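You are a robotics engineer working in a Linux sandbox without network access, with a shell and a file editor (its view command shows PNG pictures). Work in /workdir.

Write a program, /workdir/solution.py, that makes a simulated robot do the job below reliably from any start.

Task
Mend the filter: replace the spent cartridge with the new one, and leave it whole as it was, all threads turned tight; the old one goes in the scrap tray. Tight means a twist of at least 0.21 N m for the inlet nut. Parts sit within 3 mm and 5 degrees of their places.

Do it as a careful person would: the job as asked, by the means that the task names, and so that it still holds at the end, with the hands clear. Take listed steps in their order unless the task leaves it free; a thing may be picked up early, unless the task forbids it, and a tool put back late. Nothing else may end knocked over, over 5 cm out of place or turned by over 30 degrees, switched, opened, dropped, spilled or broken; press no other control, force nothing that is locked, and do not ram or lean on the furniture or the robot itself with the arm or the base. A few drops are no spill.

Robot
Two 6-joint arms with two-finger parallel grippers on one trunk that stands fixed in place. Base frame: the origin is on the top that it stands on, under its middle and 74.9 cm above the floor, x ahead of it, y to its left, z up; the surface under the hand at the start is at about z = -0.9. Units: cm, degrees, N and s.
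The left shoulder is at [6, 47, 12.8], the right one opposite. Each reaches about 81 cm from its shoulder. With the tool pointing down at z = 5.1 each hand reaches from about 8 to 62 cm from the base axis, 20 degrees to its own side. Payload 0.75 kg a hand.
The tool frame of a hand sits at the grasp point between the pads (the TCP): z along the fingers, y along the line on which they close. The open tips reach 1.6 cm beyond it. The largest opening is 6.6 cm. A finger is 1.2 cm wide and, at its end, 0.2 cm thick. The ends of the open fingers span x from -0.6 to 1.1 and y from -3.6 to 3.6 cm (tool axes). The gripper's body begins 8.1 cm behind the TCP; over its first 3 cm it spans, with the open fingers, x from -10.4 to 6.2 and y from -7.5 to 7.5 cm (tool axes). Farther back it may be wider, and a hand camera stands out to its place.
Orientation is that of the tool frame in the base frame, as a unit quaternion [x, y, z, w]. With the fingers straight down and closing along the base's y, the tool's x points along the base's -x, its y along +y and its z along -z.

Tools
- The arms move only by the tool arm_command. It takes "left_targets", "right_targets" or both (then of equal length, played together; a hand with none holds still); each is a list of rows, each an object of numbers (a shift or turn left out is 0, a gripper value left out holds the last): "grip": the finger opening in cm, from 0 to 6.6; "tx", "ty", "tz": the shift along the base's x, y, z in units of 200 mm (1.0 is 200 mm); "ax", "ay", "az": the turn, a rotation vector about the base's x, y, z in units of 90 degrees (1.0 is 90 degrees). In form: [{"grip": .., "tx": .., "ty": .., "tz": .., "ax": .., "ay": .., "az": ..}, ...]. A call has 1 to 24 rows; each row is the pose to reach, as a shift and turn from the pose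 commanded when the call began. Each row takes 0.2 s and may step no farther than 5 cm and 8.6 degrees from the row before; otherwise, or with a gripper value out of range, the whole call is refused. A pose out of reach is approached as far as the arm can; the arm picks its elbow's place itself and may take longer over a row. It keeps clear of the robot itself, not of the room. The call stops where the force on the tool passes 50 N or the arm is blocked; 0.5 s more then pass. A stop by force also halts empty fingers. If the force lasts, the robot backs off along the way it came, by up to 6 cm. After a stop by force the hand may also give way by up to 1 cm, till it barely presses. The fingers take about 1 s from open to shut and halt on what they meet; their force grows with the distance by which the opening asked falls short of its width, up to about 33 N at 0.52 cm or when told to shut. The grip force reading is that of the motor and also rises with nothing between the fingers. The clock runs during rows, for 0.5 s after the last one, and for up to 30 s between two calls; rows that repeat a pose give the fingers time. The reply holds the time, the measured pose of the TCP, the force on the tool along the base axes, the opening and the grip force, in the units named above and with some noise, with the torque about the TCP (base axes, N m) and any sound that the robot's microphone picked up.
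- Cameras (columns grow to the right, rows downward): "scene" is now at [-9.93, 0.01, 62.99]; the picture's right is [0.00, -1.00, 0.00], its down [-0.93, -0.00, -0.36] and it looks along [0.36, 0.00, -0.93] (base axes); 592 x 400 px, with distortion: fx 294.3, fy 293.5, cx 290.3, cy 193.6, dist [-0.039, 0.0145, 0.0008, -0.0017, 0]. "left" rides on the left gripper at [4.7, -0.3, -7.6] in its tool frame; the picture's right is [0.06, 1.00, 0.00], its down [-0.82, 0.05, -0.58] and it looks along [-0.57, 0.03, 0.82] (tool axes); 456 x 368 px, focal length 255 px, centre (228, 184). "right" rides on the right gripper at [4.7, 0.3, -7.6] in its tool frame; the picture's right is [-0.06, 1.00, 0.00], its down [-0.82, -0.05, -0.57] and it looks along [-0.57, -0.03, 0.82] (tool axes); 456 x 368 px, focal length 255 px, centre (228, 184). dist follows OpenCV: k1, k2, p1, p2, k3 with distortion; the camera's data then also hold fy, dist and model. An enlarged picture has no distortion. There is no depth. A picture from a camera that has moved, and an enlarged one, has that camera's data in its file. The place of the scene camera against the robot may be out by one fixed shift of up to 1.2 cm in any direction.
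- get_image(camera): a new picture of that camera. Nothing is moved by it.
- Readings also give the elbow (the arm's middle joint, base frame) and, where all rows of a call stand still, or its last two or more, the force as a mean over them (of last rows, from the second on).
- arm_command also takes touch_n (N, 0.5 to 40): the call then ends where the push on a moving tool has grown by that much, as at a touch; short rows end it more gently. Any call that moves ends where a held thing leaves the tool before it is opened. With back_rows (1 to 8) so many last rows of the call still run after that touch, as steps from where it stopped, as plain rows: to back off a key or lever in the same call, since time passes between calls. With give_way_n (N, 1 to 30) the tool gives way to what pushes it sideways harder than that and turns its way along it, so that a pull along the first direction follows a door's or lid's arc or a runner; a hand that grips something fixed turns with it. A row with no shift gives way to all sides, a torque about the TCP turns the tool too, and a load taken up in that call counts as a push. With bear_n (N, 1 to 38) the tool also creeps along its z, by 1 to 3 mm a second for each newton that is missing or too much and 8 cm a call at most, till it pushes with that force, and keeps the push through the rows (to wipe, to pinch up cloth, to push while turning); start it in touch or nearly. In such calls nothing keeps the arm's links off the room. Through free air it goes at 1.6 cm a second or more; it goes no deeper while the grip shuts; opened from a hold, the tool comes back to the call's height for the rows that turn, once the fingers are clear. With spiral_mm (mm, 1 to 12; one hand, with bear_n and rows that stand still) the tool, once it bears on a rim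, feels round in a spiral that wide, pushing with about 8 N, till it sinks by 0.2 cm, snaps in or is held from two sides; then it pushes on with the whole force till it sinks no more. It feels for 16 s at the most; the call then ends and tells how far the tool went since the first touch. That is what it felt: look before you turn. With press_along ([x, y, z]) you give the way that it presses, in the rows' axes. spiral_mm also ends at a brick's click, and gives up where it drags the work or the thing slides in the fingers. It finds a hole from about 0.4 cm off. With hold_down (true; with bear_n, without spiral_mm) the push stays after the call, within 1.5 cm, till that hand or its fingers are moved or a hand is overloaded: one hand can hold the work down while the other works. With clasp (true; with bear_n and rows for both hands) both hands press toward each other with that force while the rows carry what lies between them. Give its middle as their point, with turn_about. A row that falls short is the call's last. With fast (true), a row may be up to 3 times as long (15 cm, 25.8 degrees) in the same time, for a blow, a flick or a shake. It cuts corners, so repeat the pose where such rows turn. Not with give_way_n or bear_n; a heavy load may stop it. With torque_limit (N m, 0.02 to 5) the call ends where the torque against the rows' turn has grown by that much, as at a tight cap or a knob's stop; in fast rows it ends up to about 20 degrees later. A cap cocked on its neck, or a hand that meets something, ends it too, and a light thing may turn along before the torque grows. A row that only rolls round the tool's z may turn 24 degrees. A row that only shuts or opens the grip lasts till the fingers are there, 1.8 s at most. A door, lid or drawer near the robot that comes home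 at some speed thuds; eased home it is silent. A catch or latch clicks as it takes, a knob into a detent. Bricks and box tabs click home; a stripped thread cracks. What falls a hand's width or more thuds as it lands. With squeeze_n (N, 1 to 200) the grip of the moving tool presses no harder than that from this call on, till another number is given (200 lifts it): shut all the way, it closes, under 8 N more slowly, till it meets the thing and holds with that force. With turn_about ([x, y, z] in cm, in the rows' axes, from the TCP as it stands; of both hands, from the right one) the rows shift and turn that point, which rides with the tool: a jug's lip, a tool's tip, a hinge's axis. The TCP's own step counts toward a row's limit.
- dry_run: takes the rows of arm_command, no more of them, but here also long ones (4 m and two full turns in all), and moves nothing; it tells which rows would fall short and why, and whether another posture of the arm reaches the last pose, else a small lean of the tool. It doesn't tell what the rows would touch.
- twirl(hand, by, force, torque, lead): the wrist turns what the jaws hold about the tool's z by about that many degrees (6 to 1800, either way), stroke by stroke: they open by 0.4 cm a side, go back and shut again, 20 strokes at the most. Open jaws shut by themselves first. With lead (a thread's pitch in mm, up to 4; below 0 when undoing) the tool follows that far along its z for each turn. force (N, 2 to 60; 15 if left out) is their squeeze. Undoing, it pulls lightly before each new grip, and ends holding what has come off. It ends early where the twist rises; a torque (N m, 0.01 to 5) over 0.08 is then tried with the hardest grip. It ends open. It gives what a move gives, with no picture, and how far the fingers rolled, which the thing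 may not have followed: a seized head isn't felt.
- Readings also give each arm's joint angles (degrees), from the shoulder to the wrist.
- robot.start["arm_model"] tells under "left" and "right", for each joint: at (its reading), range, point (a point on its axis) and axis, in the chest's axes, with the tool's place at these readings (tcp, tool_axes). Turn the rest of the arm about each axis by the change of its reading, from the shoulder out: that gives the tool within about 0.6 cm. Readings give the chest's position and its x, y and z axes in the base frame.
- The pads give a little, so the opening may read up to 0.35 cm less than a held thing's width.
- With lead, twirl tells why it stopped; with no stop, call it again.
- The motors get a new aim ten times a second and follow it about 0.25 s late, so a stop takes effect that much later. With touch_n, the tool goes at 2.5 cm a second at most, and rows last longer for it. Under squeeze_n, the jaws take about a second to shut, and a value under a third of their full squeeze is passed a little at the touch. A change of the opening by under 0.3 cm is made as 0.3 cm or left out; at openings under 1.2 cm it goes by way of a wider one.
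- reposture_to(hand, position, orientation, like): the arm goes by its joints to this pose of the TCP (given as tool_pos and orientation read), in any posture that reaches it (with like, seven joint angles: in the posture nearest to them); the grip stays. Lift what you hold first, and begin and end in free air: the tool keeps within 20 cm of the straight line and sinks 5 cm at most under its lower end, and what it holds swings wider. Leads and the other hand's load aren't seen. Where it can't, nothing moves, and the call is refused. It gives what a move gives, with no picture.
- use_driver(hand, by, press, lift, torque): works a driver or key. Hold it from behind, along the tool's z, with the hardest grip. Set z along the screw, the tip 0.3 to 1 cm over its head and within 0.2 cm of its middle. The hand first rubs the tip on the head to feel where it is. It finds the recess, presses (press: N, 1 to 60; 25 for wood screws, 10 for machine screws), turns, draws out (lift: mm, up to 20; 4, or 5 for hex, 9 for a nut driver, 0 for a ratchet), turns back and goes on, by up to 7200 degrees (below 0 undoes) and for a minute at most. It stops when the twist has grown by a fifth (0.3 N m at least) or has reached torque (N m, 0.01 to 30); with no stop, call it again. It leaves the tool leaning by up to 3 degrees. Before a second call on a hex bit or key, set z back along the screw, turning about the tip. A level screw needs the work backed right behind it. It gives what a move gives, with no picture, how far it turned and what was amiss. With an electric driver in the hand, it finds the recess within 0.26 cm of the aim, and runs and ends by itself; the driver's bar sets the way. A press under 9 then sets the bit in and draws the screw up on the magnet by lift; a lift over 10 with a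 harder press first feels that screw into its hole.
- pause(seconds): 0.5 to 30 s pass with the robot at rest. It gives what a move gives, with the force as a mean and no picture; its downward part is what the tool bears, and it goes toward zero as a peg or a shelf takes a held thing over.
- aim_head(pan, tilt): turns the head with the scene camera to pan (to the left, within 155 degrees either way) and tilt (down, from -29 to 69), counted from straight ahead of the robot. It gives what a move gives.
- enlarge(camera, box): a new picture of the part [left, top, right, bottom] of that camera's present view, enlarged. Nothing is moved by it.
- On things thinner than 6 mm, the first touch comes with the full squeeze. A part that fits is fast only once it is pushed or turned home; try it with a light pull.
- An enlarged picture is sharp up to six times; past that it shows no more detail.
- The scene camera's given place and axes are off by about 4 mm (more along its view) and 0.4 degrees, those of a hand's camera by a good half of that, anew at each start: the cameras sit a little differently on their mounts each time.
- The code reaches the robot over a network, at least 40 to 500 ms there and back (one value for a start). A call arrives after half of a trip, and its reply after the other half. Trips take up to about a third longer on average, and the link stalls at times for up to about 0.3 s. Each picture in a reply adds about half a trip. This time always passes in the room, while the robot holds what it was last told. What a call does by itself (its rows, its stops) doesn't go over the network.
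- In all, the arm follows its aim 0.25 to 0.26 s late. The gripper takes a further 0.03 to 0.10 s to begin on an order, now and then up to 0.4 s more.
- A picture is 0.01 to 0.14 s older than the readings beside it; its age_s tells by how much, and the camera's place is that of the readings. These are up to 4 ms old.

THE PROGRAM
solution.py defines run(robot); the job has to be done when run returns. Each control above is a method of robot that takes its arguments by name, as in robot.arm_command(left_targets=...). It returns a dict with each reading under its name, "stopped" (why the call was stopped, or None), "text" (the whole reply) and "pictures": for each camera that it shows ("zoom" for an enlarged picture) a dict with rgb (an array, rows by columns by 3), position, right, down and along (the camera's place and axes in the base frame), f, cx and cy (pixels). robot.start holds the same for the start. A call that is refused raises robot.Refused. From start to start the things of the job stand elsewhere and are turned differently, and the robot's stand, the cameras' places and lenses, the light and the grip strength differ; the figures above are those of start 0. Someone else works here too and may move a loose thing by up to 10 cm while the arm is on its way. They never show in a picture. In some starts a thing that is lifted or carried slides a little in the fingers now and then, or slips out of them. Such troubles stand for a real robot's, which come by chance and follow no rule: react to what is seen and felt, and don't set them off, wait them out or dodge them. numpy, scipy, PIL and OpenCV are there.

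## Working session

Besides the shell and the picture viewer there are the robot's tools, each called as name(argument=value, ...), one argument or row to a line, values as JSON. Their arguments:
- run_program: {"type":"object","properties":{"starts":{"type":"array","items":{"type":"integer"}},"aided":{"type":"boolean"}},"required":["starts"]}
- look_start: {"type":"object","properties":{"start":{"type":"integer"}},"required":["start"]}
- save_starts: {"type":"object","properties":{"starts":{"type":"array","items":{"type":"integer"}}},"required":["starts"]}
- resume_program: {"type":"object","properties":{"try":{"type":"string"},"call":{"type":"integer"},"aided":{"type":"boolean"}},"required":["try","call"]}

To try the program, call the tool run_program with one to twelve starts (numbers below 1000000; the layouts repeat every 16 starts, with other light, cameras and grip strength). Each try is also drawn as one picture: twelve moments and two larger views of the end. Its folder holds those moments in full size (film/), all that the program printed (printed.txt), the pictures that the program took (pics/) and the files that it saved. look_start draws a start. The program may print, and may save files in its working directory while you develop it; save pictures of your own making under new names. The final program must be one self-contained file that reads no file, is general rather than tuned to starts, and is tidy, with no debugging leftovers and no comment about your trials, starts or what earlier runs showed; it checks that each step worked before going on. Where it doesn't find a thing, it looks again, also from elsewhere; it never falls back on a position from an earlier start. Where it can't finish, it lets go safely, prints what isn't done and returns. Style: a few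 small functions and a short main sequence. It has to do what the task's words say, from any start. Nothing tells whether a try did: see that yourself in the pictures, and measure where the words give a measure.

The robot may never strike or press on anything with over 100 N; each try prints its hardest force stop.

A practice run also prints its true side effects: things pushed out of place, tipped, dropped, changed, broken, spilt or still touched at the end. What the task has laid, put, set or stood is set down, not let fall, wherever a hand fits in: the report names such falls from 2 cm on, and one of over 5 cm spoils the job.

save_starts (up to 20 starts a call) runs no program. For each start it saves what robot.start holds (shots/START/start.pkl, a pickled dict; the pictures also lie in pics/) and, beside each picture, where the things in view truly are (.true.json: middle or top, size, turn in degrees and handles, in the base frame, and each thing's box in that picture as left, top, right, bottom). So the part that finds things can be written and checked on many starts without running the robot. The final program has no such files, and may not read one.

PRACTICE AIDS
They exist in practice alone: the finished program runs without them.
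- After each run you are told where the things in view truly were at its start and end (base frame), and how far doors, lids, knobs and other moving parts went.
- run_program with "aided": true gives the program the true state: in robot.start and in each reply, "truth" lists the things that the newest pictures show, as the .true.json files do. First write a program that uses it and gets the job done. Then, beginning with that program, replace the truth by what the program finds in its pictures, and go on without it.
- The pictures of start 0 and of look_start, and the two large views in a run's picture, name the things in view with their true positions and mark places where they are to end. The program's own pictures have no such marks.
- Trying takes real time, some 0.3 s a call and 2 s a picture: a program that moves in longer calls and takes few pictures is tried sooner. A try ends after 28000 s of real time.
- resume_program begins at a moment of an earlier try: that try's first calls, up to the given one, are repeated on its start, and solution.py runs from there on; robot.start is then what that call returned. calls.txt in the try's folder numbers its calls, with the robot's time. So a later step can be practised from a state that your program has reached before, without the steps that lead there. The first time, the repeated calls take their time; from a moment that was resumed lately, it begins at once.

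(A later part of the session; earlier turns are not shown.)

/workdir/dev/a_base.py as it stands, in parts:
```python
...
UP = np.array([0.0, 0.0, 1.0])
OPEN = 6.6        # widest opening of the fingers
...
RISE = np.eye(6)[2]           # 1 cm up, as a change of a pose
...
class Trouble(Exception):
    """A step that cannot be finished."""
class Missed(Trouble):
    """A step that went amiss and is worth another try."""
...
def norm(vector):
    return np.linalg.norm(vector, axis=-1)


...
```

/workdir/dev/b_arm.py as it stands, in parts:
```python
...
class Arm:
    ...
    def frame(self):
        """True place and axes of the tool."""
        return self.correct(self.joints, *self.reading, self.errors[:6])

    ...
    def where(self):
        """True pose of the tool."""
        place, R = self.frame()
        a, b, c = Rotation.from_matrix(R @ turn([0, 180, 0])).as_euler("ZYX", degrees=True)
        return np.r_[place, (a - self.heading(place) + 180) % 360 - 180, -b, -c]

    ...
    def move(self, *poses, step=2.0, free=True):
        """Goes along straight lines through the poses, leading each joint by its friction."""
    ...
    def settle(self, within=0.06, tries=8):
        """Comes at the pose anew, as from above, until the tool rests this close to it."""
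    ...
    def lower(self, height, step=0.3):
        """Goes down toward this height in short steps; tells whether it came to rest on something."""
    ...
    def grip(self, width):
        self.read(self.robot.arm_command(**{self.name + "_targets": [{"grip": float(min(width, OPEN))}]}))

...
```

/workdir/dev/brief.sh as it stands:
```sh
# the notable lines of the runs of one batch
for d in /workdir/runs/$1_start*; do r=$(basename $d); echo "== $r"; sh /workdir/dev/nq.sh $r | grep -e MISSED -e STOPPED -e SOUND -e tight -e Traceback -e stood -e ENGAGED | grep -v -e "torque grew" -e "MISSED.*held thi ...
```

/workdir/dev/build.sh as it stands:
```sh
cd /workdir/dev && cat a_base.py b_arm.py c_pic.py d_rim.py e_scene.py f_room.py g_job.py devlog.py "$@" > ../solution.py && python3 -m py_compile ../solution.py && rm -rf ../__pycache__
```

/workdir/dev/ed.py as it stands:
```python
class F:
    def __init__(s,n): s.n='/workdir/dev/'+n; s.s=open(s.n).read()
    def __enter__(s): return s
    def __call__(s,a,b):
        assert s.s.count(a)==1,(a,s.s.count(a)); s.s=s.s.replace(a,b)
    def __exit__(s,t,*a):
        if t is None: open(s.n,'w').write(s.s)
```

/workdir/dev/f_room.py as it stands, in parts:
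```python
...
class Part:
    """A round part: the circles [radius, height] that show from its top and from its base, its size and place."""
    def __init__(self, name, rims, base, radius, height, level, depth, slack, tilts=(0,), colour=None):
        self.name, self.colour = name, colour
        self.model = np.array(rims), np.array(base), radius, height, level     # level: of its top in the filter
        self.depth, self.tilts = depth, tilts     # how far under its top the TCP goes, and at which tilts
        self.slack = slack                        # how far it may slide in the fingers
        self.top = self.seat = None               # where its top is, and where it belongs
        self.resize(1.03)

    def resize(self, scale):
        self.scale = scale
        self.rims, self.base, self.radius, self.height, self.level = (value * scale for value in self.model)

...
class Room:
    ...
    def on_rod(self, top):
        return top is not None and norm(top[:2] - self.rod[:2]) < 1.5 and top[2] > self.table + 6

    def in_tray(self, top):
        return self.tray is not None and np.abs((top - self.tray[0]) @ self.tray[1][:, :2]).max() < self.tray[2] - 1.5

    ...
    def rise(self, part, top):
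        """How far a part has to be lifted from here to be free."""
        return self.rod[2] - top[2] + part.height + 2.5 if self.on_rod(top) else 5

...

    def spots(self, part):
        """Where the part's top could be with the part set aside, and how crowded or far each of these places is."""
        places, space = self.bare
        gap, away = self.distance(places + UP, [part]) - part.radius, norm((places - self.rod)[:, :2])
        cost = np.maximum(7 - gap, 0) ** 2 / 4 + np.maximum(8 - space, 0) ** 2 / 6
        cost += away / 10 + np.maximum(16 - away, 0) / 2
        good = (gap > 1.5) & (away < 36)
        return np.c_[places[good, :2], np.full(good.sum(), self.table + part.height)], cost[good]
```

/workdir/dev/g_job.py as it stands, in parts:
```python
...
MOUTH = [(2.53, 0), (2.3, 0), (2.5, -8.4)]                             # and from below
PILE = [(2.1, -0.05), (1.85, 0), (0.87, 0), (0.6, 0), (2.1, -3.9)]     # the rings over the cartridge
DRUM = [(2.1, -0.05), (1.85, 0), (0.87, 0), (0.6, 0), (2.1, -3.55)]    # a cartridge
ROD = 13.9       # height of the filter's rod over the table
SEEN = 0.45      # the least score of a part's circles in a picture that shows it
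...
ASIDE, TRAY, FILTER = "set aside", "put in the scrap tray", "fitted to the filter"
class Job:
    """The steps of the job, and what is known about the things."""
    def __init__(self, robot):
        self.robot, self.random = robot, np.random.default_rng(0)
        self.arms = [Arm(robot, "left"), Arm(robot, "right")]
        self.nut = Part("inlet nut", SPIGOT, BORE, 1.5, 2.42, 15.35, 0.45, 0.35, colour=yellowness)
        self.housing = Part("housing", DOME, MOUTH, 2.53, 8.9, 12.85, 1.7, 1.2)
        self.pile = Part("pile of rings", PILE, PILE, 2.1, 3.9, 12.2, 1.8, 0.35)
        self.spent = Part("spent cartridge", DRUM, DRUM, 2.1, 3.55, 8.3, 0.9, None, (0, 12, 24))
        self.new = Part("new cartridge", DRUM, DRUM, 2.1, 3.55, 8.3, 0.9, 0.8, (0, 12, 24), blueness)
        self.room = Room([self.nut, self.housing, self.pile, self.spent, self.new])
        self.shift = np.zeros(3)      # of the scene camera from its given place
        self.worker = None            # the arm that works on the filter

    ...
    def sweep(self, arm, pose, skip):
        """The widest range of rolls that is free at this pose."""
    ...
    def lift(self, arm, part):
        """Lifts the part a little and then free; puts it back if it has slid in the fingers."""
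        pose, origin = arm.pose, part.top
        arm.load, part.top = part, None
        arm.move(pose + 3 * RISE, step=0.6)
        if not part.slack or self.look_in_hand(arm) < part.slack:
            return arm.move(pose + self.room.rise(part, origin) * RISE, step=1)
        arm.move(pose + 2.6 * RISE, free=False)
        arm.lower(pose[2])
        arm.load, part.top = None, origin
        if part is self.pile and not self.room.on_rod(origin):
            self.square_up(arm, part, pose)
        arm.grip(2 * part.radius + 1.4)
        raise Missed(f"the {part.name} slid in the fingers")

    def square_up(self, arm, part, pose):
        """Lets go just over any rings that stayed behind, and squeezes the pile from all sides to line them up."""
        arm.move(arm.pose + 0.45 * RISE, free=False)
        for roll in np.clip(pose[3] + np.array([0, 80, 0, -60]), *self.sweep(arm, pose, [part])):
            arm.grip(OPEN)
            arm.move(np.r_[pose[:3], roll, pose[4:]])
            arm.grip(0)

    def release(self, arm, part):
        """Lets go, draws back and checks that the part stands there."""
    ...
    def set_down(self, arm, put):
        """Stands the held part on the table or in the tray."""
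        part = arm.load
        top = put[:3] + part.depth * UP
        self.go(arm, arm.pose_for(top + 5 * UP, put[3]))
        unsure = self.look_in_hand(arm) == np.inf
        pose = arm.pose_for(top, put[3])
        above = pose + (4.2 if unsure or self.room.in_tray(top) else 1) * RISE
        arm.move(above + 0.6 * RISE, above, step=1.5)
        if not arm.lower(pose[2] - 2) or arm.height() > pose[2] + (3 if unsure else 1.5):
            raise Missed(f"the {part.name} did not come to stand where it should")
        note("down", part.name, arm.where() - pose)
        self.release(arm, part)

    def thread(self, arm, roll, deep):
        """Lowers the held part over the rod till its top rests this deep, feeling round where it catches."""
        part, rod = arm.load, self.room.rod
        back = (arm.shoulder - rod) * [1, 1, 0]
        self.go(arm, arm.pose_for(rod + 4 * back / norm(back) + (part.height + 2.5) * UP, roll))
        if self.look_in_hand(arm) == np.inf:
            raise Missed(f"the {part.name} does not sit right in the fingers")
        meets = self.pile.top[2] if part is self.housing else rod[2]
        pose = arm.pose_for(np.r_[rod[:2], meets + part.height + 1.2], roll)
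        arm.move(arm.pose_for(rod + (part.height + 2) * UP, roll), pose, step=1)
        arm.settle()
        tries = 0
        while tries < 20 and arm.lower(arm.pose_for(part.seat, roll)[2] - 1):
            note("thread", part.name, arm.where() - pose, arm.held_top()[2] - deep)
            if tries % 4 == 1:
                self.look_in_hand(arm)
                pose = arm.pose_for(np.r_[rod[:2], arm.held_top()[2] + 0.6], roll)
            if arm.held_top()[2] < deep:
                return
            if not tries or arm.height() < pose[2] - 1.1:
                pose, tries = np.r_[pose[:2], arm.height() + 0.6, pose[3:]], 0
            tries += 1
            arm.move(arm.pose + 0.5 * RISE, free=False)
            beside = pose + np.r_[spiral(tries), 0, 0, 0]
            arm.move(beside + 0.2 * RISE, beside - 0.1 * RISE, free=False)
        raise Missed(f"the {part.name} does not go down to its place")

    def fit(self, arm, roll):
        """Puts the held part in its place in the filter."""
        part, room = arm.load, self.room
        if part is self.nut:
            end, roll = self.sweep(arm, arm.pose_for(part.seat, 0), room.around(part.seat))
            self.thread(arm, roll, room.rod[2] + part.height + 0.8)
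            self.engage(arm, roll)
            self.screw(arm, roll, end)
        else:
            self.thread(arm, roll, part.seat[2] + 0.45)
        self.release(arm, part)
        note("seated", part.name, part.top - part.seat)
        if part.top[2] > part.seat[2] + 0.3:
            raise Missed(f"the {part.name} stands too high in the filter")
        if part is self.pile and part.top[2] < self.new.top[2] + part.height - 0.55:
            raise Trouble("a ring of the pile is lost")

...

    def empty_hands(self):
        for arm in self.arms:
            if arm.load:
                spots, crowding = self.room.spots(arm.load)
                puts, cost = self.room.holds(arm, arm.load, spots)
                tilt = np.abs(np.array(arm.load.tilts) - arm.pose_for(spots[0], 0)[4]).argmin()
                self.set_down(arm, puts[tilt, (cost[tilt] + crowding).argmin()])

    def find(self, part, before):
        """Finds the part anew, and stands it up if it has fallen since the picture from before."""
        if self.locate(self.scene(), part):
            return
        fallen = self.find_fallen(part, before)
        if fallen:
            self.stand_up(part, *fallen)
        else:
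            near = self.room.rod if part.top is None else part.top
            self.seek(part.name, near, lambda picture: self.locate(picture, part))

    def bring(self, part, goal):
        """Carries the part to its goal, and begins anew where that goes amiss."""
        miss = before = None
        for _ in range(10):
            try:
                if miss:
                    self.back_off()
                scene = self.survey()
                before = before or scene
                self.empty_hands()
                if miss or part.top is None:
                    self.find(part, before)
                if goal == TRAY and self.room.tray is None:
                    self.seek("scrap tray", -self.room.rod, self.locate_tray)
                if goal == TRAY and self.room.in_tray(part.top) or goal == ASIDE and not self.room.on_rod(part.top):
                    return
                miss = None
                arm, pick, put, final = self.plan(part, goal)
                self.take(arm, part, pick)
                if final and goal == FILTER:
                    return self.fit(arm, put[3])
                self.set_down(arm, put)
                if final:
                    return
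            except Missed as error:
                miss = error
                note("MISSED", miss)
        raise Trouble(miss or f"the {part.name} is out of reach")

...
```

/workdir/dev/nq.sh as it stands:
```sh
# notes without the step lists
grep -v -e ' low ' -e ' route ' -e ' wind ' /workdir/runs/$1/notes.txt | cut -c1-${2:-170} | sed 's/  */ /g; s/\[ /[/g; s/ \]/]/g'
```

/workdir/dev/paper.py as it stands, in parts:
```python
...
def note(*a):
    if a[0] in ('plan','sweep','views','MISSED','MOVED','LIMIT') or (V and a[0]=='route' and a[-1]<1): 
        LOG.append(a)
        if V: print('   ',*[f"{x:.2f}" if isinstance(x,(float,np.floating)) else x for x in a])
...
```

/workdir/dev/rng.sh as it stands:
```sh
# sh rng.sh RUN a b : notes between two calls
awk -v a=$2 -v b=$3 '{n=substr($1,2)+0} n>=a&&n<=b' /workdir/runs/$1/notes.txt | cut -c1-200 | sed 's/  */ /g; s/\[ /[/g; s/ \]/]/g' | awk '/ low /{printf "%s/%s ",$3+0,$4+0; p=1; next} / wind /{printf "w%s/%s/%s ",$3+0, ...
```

```bash
cd /workdir/dev; mkdir -p keep1 && cp [a-g]_*.py keep1/; cat > /tmp/e5.py <<'EOF'
from ed import F
with F('f_room.py') as rep:
    rep('''        self.top = self.seat = None               # where its top is, and where it belongs
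''','''        self.top = self.origin = self.seat = None     # where its top is, was last taken from, and belongs
''')
    rep('''        cost += away / 10 + np.maximum(16 - away, 0) / 2
''','''        cost += away / 10 + np.maximum(16 - away, 0) / 2
        if avoid is not None:
            cost += 8 * np.maximum(11 - norm((places - avoid)[:, :2]), 0)
''')
    rep('''    def spots(self, part):
''','''    def spots(self, part, avoid=None):
''')
with F('g_job.py') as rep:
    rep('''PILE = [(2.1, -0.05), (1.85, 0), (0.87, 0), (0.6, 0), (2.1, -3.9)]     # the rings over the cartridge
DRUM = [(2.1, -0.05), (1.85, 0), (0.87, 0), (0.6, 0), (2.1, -3.55)]    # a cartridge
''','''DISC = [(2.1, -0.05), (1.85, 0), (0.87, 0), (0.6, 0)]                  # the face of a ring or a cartridge
PILE, CUP, DRUM = (DISC + [(2.1, -height)] for height in (3.9, 1.9, 3.55))
''')
    rep('''        self.spent = Part(''','''        self.cup = Part("bead cup", CUP, CUP, 2.1, 1.9, 10.2, -0.1, 0.35)      # the lowest ring of the pile
        self.spent = Part(''')
    rep('''        arm.load, part.top = part, None
        arm.move(pose + 3 * RISE, step=0.6)
        if not part.slack or self.look_in_hand(arm) < part.slack:
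            return arm.move(pose + self.room.rise(part, origin) * RISE, step=1)
        arm.move(pose + 2.6 * RISE, free=False)
        arm.lower(pose[2])
        arm.load, part.top = None, origin
        if part is self.pile and not self.room.on_rod(origin):
            self.square_up(arm, part, pose)
        arm.grip(2 * part.radius + 1.4)
        raise Missed(f"the {part.name} slid in the fingers")

    def square_up(self, arm, part, pose):
        """Lets go just over any rings that stayed behind, and squeezes the pile from all sides to line them up."""
        arm.move(arm.pose + 0.45 * RISE, free=False)
        for roll in np.clip(pose[3] + np.array([0, 80, 0, -60]), *self.sweep(arm, pose, [part])):
            arm.grip(OPEN)
            arm.move(np.r_[pose[:3], roll, pose[4:]])
            arm.grip(0)
''','''        arm.load, part.top = part, None
        arm.move(pose + 3 * RISE, step=0.6)
        if not part.slack or self.look_in_hand(arm) < part.slack:
            return arm.move(pose + self.room.rise(part, part.origin) * RISE, step=1)
        if part is self.pile and not self.room.on_rod(part.origin):
            arm.move(pose + 5 * RISE, step=1)
            self.empty_hands()
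        else:
            arm.move(pose + 2.6 * RISE, free=False)
            arm.lower(pose[2])
            arm.grip(2 * part.radius + 1.4)
            arm.load, part.top = None, part.origin
        raise Missed(f"the {part.name} slid in the fingers")
''')
    rep('''        """Lifts the part a little and then free; puts it back if it has slid in the fingers."""
        pose, origin = arm.pose, part.top
''','''        """Lifts the part a little and then free; puts it down again if it has slid in the fingers."""
        pose, part.origin = arm.pose, part.top
''')
    rep('''        if not arm.lower(pose[2] - 2) or''','''        if not arm.lower(pose[2] - 4) or''')
    rep('''        note("down", part.name, arm.where() - pose)
        self.release(arm, part)
''','''        note("down", part.name, arm.where() - pose)
        self.release(arm, part)
        if part is self.pile:
            self.check_pile(part, self.cup)

    def check_pile(self, pile, cup):
        """Sees by its height whether the pile is whole; a cup that it has lost becomes a part of its own."""
        missing = self.room.table + pile.height - pile.top[2]
        cup.resize(pile.scale)
        if abs(missing - cup.height) < 0.6:
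            pile.rims[-1, 1] += cup.height
            pile.height, pile.depth = pile.height - cup.height, cup.depth
            cup.origin, cup.seat = pile.origin - pile.height * UP, pile.seat - pile.height * UP
            self.room.parts.append(cup)
            raise Missed(f"the {pile.name} has lost the {cup.name}")
        if missing > 1:
            raise Trouble("a ring of the pile is lost")
''')
    rep('''        if self.look_in_hand(arm) == np.inf:
            raise Missed(f"the {part.name} does not sit right in the fingers")
''','''        if self.look_in_hand(arm) > (part.slack if part is self.pile else part.height):
            self.empty_hands()
            raise Missed(f"the {part.name} does not sit right in the fingers")
''')
    rep('''        if part is self.pile and part.top[2] < self.new.top[2] + part.height - 0.55:
''','''        if part is self.pile and (part.top - part.seat)[2] < (self.new.top - self.new.seat)[2] - 0.55:
''')
    rep('''    def empty_hands(self):
        for arm in self.arms:
            if arm.load:
                spots, crowding = self.room.spots(arm.load)
''','''    def empty_hands(self):
        """Sets aside what the hands hold; the pile away from where it may have left a ring."""
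        for arm in self.arms:
            if arm.load:
                spots, crowding = self.room.spots(arm.load, self.pile.origin if arm.load is self.pile else None)
''')
    rep('''        else:
            near = self.room.rod''','''        else:
            part.top = part.origin if part.top is None else part.top
            near = self.room.rod''')
    rep('''    def bring(self, part, goal):
        """Carries the part to its goal, and begins anew where that goes amiss."""
        miss = before = None
''','''    def arrived(self, part, goal):
        """Whether the part is at its goal without being carried there."""
        if goal == FILTER:
            return part is self.cup and self.room.on_rod(part.top)
        return self.room.in_tray(part.top) if goal == TRAY else not self.room.on_rod(part.top)

    def bring(self, part, goal, before=None):
        """Carries the part to its goal, and begins anew where that goes amiss."""
        miss = None
''')
    rep('''                if miss or part.top is None:
                    self.find(part, before)
''','''                if part is self.pile and self.cup in self.room.parts and (goal == FILTER or self.arrived(part, goal)):
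                    self.bring(self.cup, goal, before)
                if miss or part.top is None:
                    self.find(part, before)
''')
    rep(''' and (goal == FILTER or self.arrived(part, goal))''','')
    rep('''                if goal == TRAY and self.room.in_tray(part.top) or goal == ASIDE and not self.room.on_rod(part.top):
''','''                if self.arrived(part, goal):
''')
EOF
PYTHONPATH=. python3 /tmp/e5.py
cat > x_split.py <<'EOF'

# experiment: the pile loses its cup. mode by the start's light: 0 stays on the rod, 1 stays on the table (seen at the lift), 2 on the table (seen at the rod)
_close=Job.close_on; _lih=Job.look_in_hand
def close_on(self,arm,part,axis=UP):
    if not hasattr(self,'mode'):
        self.mode=int(self.robot.start['pictures']['scene']['rgb'].sum())%3; self.done=False; self.skip=0; print('mode',self.mode)
    if part is self.pile and not self.done and self.room.on_rod(part.top)==(self.mode==0):
        self.done=True
        place,R=arm.frame(); held=(part.top-place)@R, axis@R; pose=arm.pose
        arm.move(pose+2.6*RISE,pose+1.95*RISE); arm.settle(0.15); arm.grip(0); arm.held=held
        self.skip=self.mode!=1; note('HACK',self.mode)
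        return
    _close(self,arm,part,axis)
def look_in_hand(self,arm):
    if getattr(self,'skip',0):
        self.skip=0; return 0
    return _lih(self,arm)
Job.close_on=close_on; Job.look_in_hand=look_in_hand
EOF
sh build.sh x_split.py && echo ok; grep -n "origin" g_job.py | cut -c1-150
```

```text
ok
273:        pose, part.origin = arm.pose, part.top
277:            return arm.move(pose + self.room.rise(part, part.origin) * RISE, step=1)
278:        if part is self.pile and not self.room.on_rod(part.origin):
285:            arm.load, part.top = None, part.origin
320:            cup.origin, cup.seat = pile.origin - pile.height * UP, pile.seat - pile.height * UP
536:                spots, crowding = self.room.spots(arm.load, self.pile.origin if arm.load is self.pile else None)
549:            part.top = part.origin if part.top is None else part.top
```

run_program(
  starts=[216,217,218,220,221,222,224,228,236],
  aided=true,
)

```text
start 216: the program ran to its end; ended at 1203 s after 718 calls; force stops 0; side effects: none; picture: runs/056_start216/film.png
truly, at the start (base frame, cm): new cartridge middle [17.5, 6.9, 1.8], turned -60.0 degrees; filter housing middle [13.8, -11.4, 8.8], turned 100.0 degrees; inlet nut middle [13.8, -11.4, 14.8], turned 40.0 degrees; scrap top [10.4, 23.6, 0.4], turned 100.0 degrees; scrap tray middle [10.4, 23.6, 1.7], turned 100.0 degrees
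truly, at the end (base frame, cm): filter housing middle [13.8, -11.4, 8.8], turned 101.0 degrees; inlet nut middle [13.8, -11.4, 14.7], turned -74.0 degrees; spent cartridge middle [10.1, 23.6, 2.2], turned 44.0 degrees; scrap top [10.4, 23.6, 0.4], turned 100.0 degrees; scrap tray middle [10.4, 23.6, 1.7], turned 100.0 degrees
mode 1
The filter is mended.

start 217: the program ran to its end; ended at 965 s after 543 calls; force stops 0; side effects: none; picture: runs/056_start217/film.png
truly, at the start (base frame, cm): new cartridge middle [5.6, -9.0, 0.9], turned -131.0 degrees; filter housing middle [8.6, 4.4, 7.5], turned -93.0 degrees; inlet nut middle [8.6, 4.4, 13.3], turned 14.0 degrees; scrap top [1.7, -23.3, -0.5], turned -102.0 degrees; leaflet middle [24.5, -1.5, 11.6], turned -100.0 degrees; scrap tray middle [1.7, -23.3, 0.7], turned -102.0 degrees
truly, at the end (base frame, cm): new cartridge middle [8.6, 4.4, 5.8], turned -158.0 degrees; mineral bead cup middle [1.3, -22.4, 4.0], turned -34.0 degrees; sediment pad middle [8.6, 4.4, 8.1], turned -62.0 degrees; inlet screen middle [8.6, 4.4, 9.1], turned -62.0 degrees; filter housing middle [-5.9, 13.9, 3.6], turned -116.0 degrees; inlet nut middle [2.2, 19.8, 0.3], turned 133.0 degrees; spent cartridge middle [1.3, -22.4, 1.3], turned -34.0 degrees
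mode 0
Stopped, as the pile of rings is nowhere to be seen. Not done: pile of rings fitted to the filter; housing fitted to the filter; inlet nut fitted to the filter.

start 218: the program ran to its end; ended at 1154 s after 712 calls; force stops 0; side effects: none; picture: runs/056_start218/film.png
truly, at the start (base frame, cm): new cartridge middle [11.0, 4.1, 1.1], turned 127.0 degrees; filter housing middle [20.3, 10.6, 7.7], turned -96.0 degrees; inlet nut middle [20.3, 10.6, 13.4], turned 51.0 degrees; scrap top [7.6, -17.1, -0.2], turned 76.0 degrees; leaflet middle [39.9, -4.1, 12.5], turned -98.0 degrees
truly, at the end (base frame, cm): filter housing middle [20.2, 10.6, 7.7], turned 54.0 degrees; inlet nut middle [20.3, 10.6, 13.3], turned -15.0 degrees; spent cartridge middle [8.1, -16.8, 1.5], turned -115.0 degrees; scrap top [7.6, -17.1, -0.2], turned 76.0 degrees
mode 1
The filter is mended.

start 220: the program ran to its end; ended at 1545 s after 971 calls; force stops 0; side effects: none; picture: runs/056_start220/film.png
truly, at the start (base frame, cm): new cartridge middle [-4.9, -14.2, 0.9], turned 50.0 degrees; filter housing middle [5.1, 9.0, 7.7], turned -93.0 degrees; inlet nut middle [5.1, 9.0, 13.5], turned -93.0 degrees; scrap top [0.4, -25.8, -0.5], turned -93.0 degrees; leaflet middle [24.5, 9.2, 12.8], turned -102.0 degrees; scrap tray middle [0.4, -25.8, 0.8], turned -93.0 degrees
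truly, at the end (base frame, cm): filter housing middle [5.2, 9.0, 7.7], turned -96.0 degrees; inlet nut middle [5.1, 9.0, 13.5], turned -83.0 degrees; spent cartridge middle [0.3, -25.9, 1.3], turned -123.0 degrees; scrap top [0.4, -25.8, -0.5], turned -93.0 degrees; leaflet middle [24.5, 9.2, 12.8], turned -102.0 degrees
mode 1
The filter is mended.

start 221: the program ran to its end; ended at 1074 s after 662 calls; force stops 0; side effects: none; picture: runs/056_start221/film.png
truly, at the start (base frame, cm): new cartridge middle [21.3, -5.0, 1.2], turned -69.0 degrees; filter housing middle [13.2, 5.4, 7.8], turned -102.0 degrees; inlet nut middle [13.2, 5.4, 13.5], turned -5.0 degrees; scrap top [2.9, -28.1, -0.1], turned -102.0 degrees; leaflet middle [45.1, -2.5, 12.3], turned -102.0 degrees; scrap tray middle [2.9, -28.1, 1.2], turned -102.0 degrees
truly, at the end (base frame, cm): filter housing middle [13.2, 5.4, 7.8], turned -104.0 degrees; inlet nut middle [13.2, 5.4, 13.5], turned -13.0 degrees; spent cartridge middle [3.2, -28.2, 1.6], turned -85.0 degrees; scrap top [2.9, -28.1, -0.1], turned -102.0 degrees; scrap tray middle [2.9, -28.1, 1.2], turned -102.0 degrees
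mode 2
The filter is mended.

start 222: the program ran to its end; ended at 1412 s after 817 calls; force stops 0; side effects: none; picture: runs/056_start222/film.png
truly, at the start (base frame, cm): new cartridge middle [18.6, 11.9, 1.0], turned 135.0 degrees; filter housing middle [12.1, -9.1, 7.7], turned 102.0 degrees; inlet nut middle [12.1, -9.1, 13.6], turned 7.0 degrees; scrap top [8.0, 25.8, -0.4], turned 102.0 degrees; scrap tray middle [8.0, 25.8, 1.0], turned 102.0 degrees
truly, at the end (base frame, cm): filter housing middle [12.1, -9.0, 7.7], turned 39.0 degrees; inlet nut middle [12.1, -9.1, 13.5], turned 157.0 degrees; spent cartridge middle [7.4, 24.9, 1.4], turned 56.0 degrees; scrap top [8.0, 25.8, -0.4], turned 102.0 degrees; scrap tray middle [8.0, 25.8, 1.0], turned 102.0 degrees
mode 2
The filter is mended.

start 224: the program ran to its end; ended at 1052 s after 664 calls; force stops 0; side effects: none; picture: runs/056_start224/film.png
truly, at the start (base frame, cm): new cartridge middle [9.6, -3.0, 0.9], turned 155.0 degrees; filter housing middle [9.9, 11.0, 7.5], turned -100.0 degrees; inlet nut middle [9.9, 11.0, 13.3], turned -94.0 degrees; scrap top [1.1, -23.0, -0.5], turned -100.0 degrees
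truly, at the end (base frame, cm): filter housing middle [10.0, 11.0, 7.5], turned -101.0 degrees; inlet nut middle [9.9, 11.0, 13.2], turned 55.0 degrees; spent cartridge middle [0.9, -22.7, 1.3], turned -129.0 degrees; scrap top [1.1, -23.0, -0.5], turned -100.0 degrees
mode 2
The filter is mended.

start 228: the program ran to its end; ended at 1441 s after 751 calls; force stops 0; side effects: none; picture: runs/056_start228/film.png
truly, at the start (base frame, cm): new cartridge middle [8.3, -9.4, 1.8], turned 59.0 degrees; filter housing middle [10.7, 9.0, 8.7], turned -96.0 degrees; inlet nut middle [10.7, 9.0, 14.9], turned -139.0 degrees; scrap top [4.3, -25.5, 0.4], turned -96.0 degrees; leaflet middle [35.3, -0.8, 13.3], turned -84.0 degrees; scrap tray middle [4.3, -25.5, 1.8], turned -96.0 degrees
truly, at the end (base frame, cm): filter housing middle [10.7, 9.1, 8.7], turned -83.0 degrees; inlet nut middle [10.7, 9.0, 14.6], turned 125.0 degrees; spent cartridge middle [4.2, -24.8, 2.2], turned -131.0 degrees; scrap top [4.3, -25.5, 0.4], turned -96.0 degrees; scrap tray middle [4.3, -25.5, 1.8], turned -96.0 degrees
mode 1
The filter is mended.

start 236: the program ran to its end; ended at 1347 s after 909 calls; force stops 0; side effects: none; picture: runs/056_start236/film.png
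truly, at the start (base frame, cm): new cartridge middle [-4.9, -14.2, 0.9], turned 50.0 degrees; filter housing middle [5.1, 9.0, 7.7], turned -93.0 degrees; inlet nut middle [5.1, 9.0, 13.5], turned -93.0 degrees; scrap top [0.4, -25.8, -0.5], turned -93.0 degrees; leaflet middle [24.5, 9.2, 12.8], turned -102.0 degrees; scrap tray middle [0.4, -25.8, 0.8], turned -93.0 degrees
truly, at the end (base frame, cm): filter housing middle [5.2, 8.9, 7.7], turned -92.0 degrees; inlet nut middle [5.1, 9.0, 13.5], turned -70.0 degrees; spent cartridge middle [0.9, -25.5, 1.3], turned -125.0 degrees; scrap top [0.4, -25.8, -0.5], turned -93.0 degrees; leaflet middle [24.5, 9.2, 12.8], turned -102.0 degrees
mode 1
The filter is mended.
```

```bash
cd /workdir/dev; (sh brief.sh 056) | tr '\n' ' ' | sed 's/== 05._start/\n/g'
```

```text
216 [353] MISSED the pile of rings has lost the bead cup [709] tight [0.37 0.32 0.13 0.19 0.29 0.31 0.36 0.44 0.57] 
217 [231] MISSED the pile of rings has lost the bead cup [464] MISSED the pile of rings is not where it was 
218 [341] MISSED the pile of rings has lost the bead cup [531] MISSED the inlet nut is not where it was [703] tight [0.37 0.38 0.16 0.18 0.22 0.31 0.35 0.37 0.48] 
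220 [508] MISSED the pile of rings has lost the bead cup [962] tight [0.05 0.22 0.33 0.45] 
221 [343] MISSED the pile of rings has lost the bead cup [653] tight [0.34 0.46] 
222 [159] STOPPED  8 (right hand): the held thing left the tool [287] MISSED the new cartridge is not where it was [404] MISSED the pile of rings has lost the bead cup [808] tight [0.57] 
224 [340] MISSED the pile of rings has lost the bead cup [655] tight [0.4 0.56] 
228 [359] MISSED the pile of rings has lost the bead cup [428] MISSED the bead cup stands too high in the filter [742] tight [0.31 0.3 0.28 0.08 0.17 0.22 0.36 0.45] 
236 [493] MISSED the pile of rings has lost the bead cup [900] tight [0.39 0.46] 
```

```bash
cd /workdir/dev; sh rng.sh 056_start217 200 262 | grep -v -e route -e " view " -e "spot inlet" -e "spot housing" -e "spot new" | cut -c1-170; echo ....; sh rng.sh 056_start217 262 470 | grep -e "look spent" -e "grasp" -e cup -e seated -e "look pile" | cut -c1-150 | head -20;  echo; sh rng.sh 056_start228 376 430 | grep -v -e route -e " view " -e "spot " | cut -c1-250
```

```text
[205] plan pile of rings [2.4] left [8.36 4.64 9.75 -30. 0. 0.] [10. 26. 1.45 0. 0. 0.] True
[207] look pile of rings [8.36 4.68 11.57] [0. 0.04 0.02] 1.25
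[210] HACK 0
[214] in hand pile of rings [-0.07 0.08 2.02] [1.11 -0.33 0.01] 1.30 [-0.02] 4.09
4.6/-0.01 5/-0.01 4.4/0.05 5/0.07 4.6/-0.01 5/0.04 4.6/0.05 5.1/0.11 4.5/0.11 5.3/0.05 18/0.22 
[227] down pile of rings [-0.01 -0.03 -2.08 -0.01 0.24 0.18]
[231] look pile of rings [9.96 25.95 1.21] [-0.03 -0.02 0.05] 1.58
[231] MISSED the pile of rings has lost the bead cup
[239] spot pile of rings 1.20 [10.17 26.15 1.2] [0.21 0.19 -0.01] 1.57
[245] spot pile of rings 1.20 [10.17 26.15 1.19] [0.21 0.2 -0.02] 1.57
[250] views 364 4.64
[252] fallen bead cup [9.98 25.14 1.45] [9.98 25.95 1.25] [0. 0. 1.] 1.56
[256] spot pile of rings 1.20 [10.16 26.18 1.19] [0.2 0.23 -0.02] 0.24
[257] spot pile of rings 11 [9.65 25.49 3.01] [-0.31 -0.47 1.66] 0.30
[259] views 341 4.61
[261] fallen pile of rings [9.99 25.14 1.45] [9.96 25.94 1.17] [-0. 0.01 1.] 1.68
....
[270] spot bead cup 1.20 [10.08 26.04 1.51] [0.1 0.09 0.26] 0.30
[271] spot bead cup 11 [9.81 25.7 2.35] [-0.17 -0.25 1.11] 0.34
[298] look spent cartridge [8.53 4.28 8.96] [-0.03 -0.03 0.09] 1.02
[300] grasp spent cartridge [0.05 0.01 0.09 -0.1 0.22 0.05] 4.03 4.20
[321] look spent cartridge [1.49 -22.7 4.74] [0.1 0.03 -0.03] 1.55
[331] spot bead cup 1.20 [10.07 26.04 1.51] [0.09 0.09 0.26] 0.30
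[332] spot bead cup 11 [9.81 25.7 2.35] [-0.17 -0.25 1.11] 0.34
[337] grasp new cartridge [-0.01 0.12 -0.23 0.07 -0.38 -0.16] 4.03 4.20
[401] seated new cartridge [-0.04 -0.07 0.01]
[410] spot bead cup 1.20 [10.07 26.03 1.53] [0.09 0.08 0.28] 0.30
[411] spot bead cup 11 [9.82 25.71 2.32] [-0.16 -0.24 1.07] 0.34
[419] spot bead cup 1.20 [10.07 26.03 1.53] [0.09 0.08 0.28] 0.30
[420] spot bead cup 11 [9.81 25.69 2.36] [-0.17 -0.26 1.12] 0.34
[420] plan bead cup [36.34 28.07] left [9.98 25.95 1.35 -30. 0. 0.] [8.36 4.64 9.65 -30. 0. 0.] True
[422] look bead cup [9.96 25.97 1.21] [-0.02 0.03 -0.04] 1.73
[424] grasp bead cup [-0.04 -0.12 0.04 -0.04 0.2 0.1] 4.09 4.20
[426] in hand bead cup [0.03 0.03 -0.04] [-0.17 -0.71 0.01] 1.54 [1.53] 4.09
[429] in hand bead cup [0. 0.01 0.01] [-0.1 -0.03 0.] 1.38 [1.68] 4.09
[457] thread bead cup [-0.03 -0.07 -6.64 -0.51 0.2 -0.15] -0.29
[461] look bead cup [8.32 4.59 9.73] [-0.01 0.02 0.02] 1.24

[378] views 862 6.32
[380] fallen bead cup [17.68 -6.16 2.21] [18.29 -6.37 2.12] [0.01 0.01 1.] 1.59
[380] plan bead cup [34.95 26.94] left [18.29 -6.37 2.22 15. 0. 0.] [10.51 9.05 10.72 0. 0. 0.] True
[383] look bead cup [18.1 -6.01 1.74] [-0.2 0.36 -0.38] 1.59
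[385] grasp bead cup [-0.05 0.1 -0.37 0.03 -0.26 -0.15] 4.25 4.36
[387] in hand bead cup [-0.03 -0.03 -0.13] [-0.38 0.28 0.] 1.41 [1.83] 4.25
[390] in hand bead cup [0.03 -0.02 0.01] [-0.06 -0.04 -0.] 1.37 [1.57] 4.25
4.5/0.02 4.1/-0.05 4.5/0.02 3.9/0.03 5.2/-0.01 4.8/-0.01 4.2/-0.05 4.4/0.01 4.6/-0.03 3.6/-0.04 4.7/-0.06 6.4/-0.03 5/0 3.9/0.01 4.5/0.01 4.5/0.02 5.1/0.04 4.1/-0.02 2.9/-0.08 4.3/0.02 4.4/0.03 4.3/0.07 5.5/0.02 7.7/0.12 18.2/0.4 
[423] thread bead cup [0.03 0.03 -7.1 0.08 -0.04 0.31] -0.54
[427] look bead cup [10.71 8.43 11.25] [0.17 -0.64 0.72] 0.52
[428] seated bead cup [0.2 -0.62 0.63]
[428] MISSED the bead cup stands too high in the filter
```

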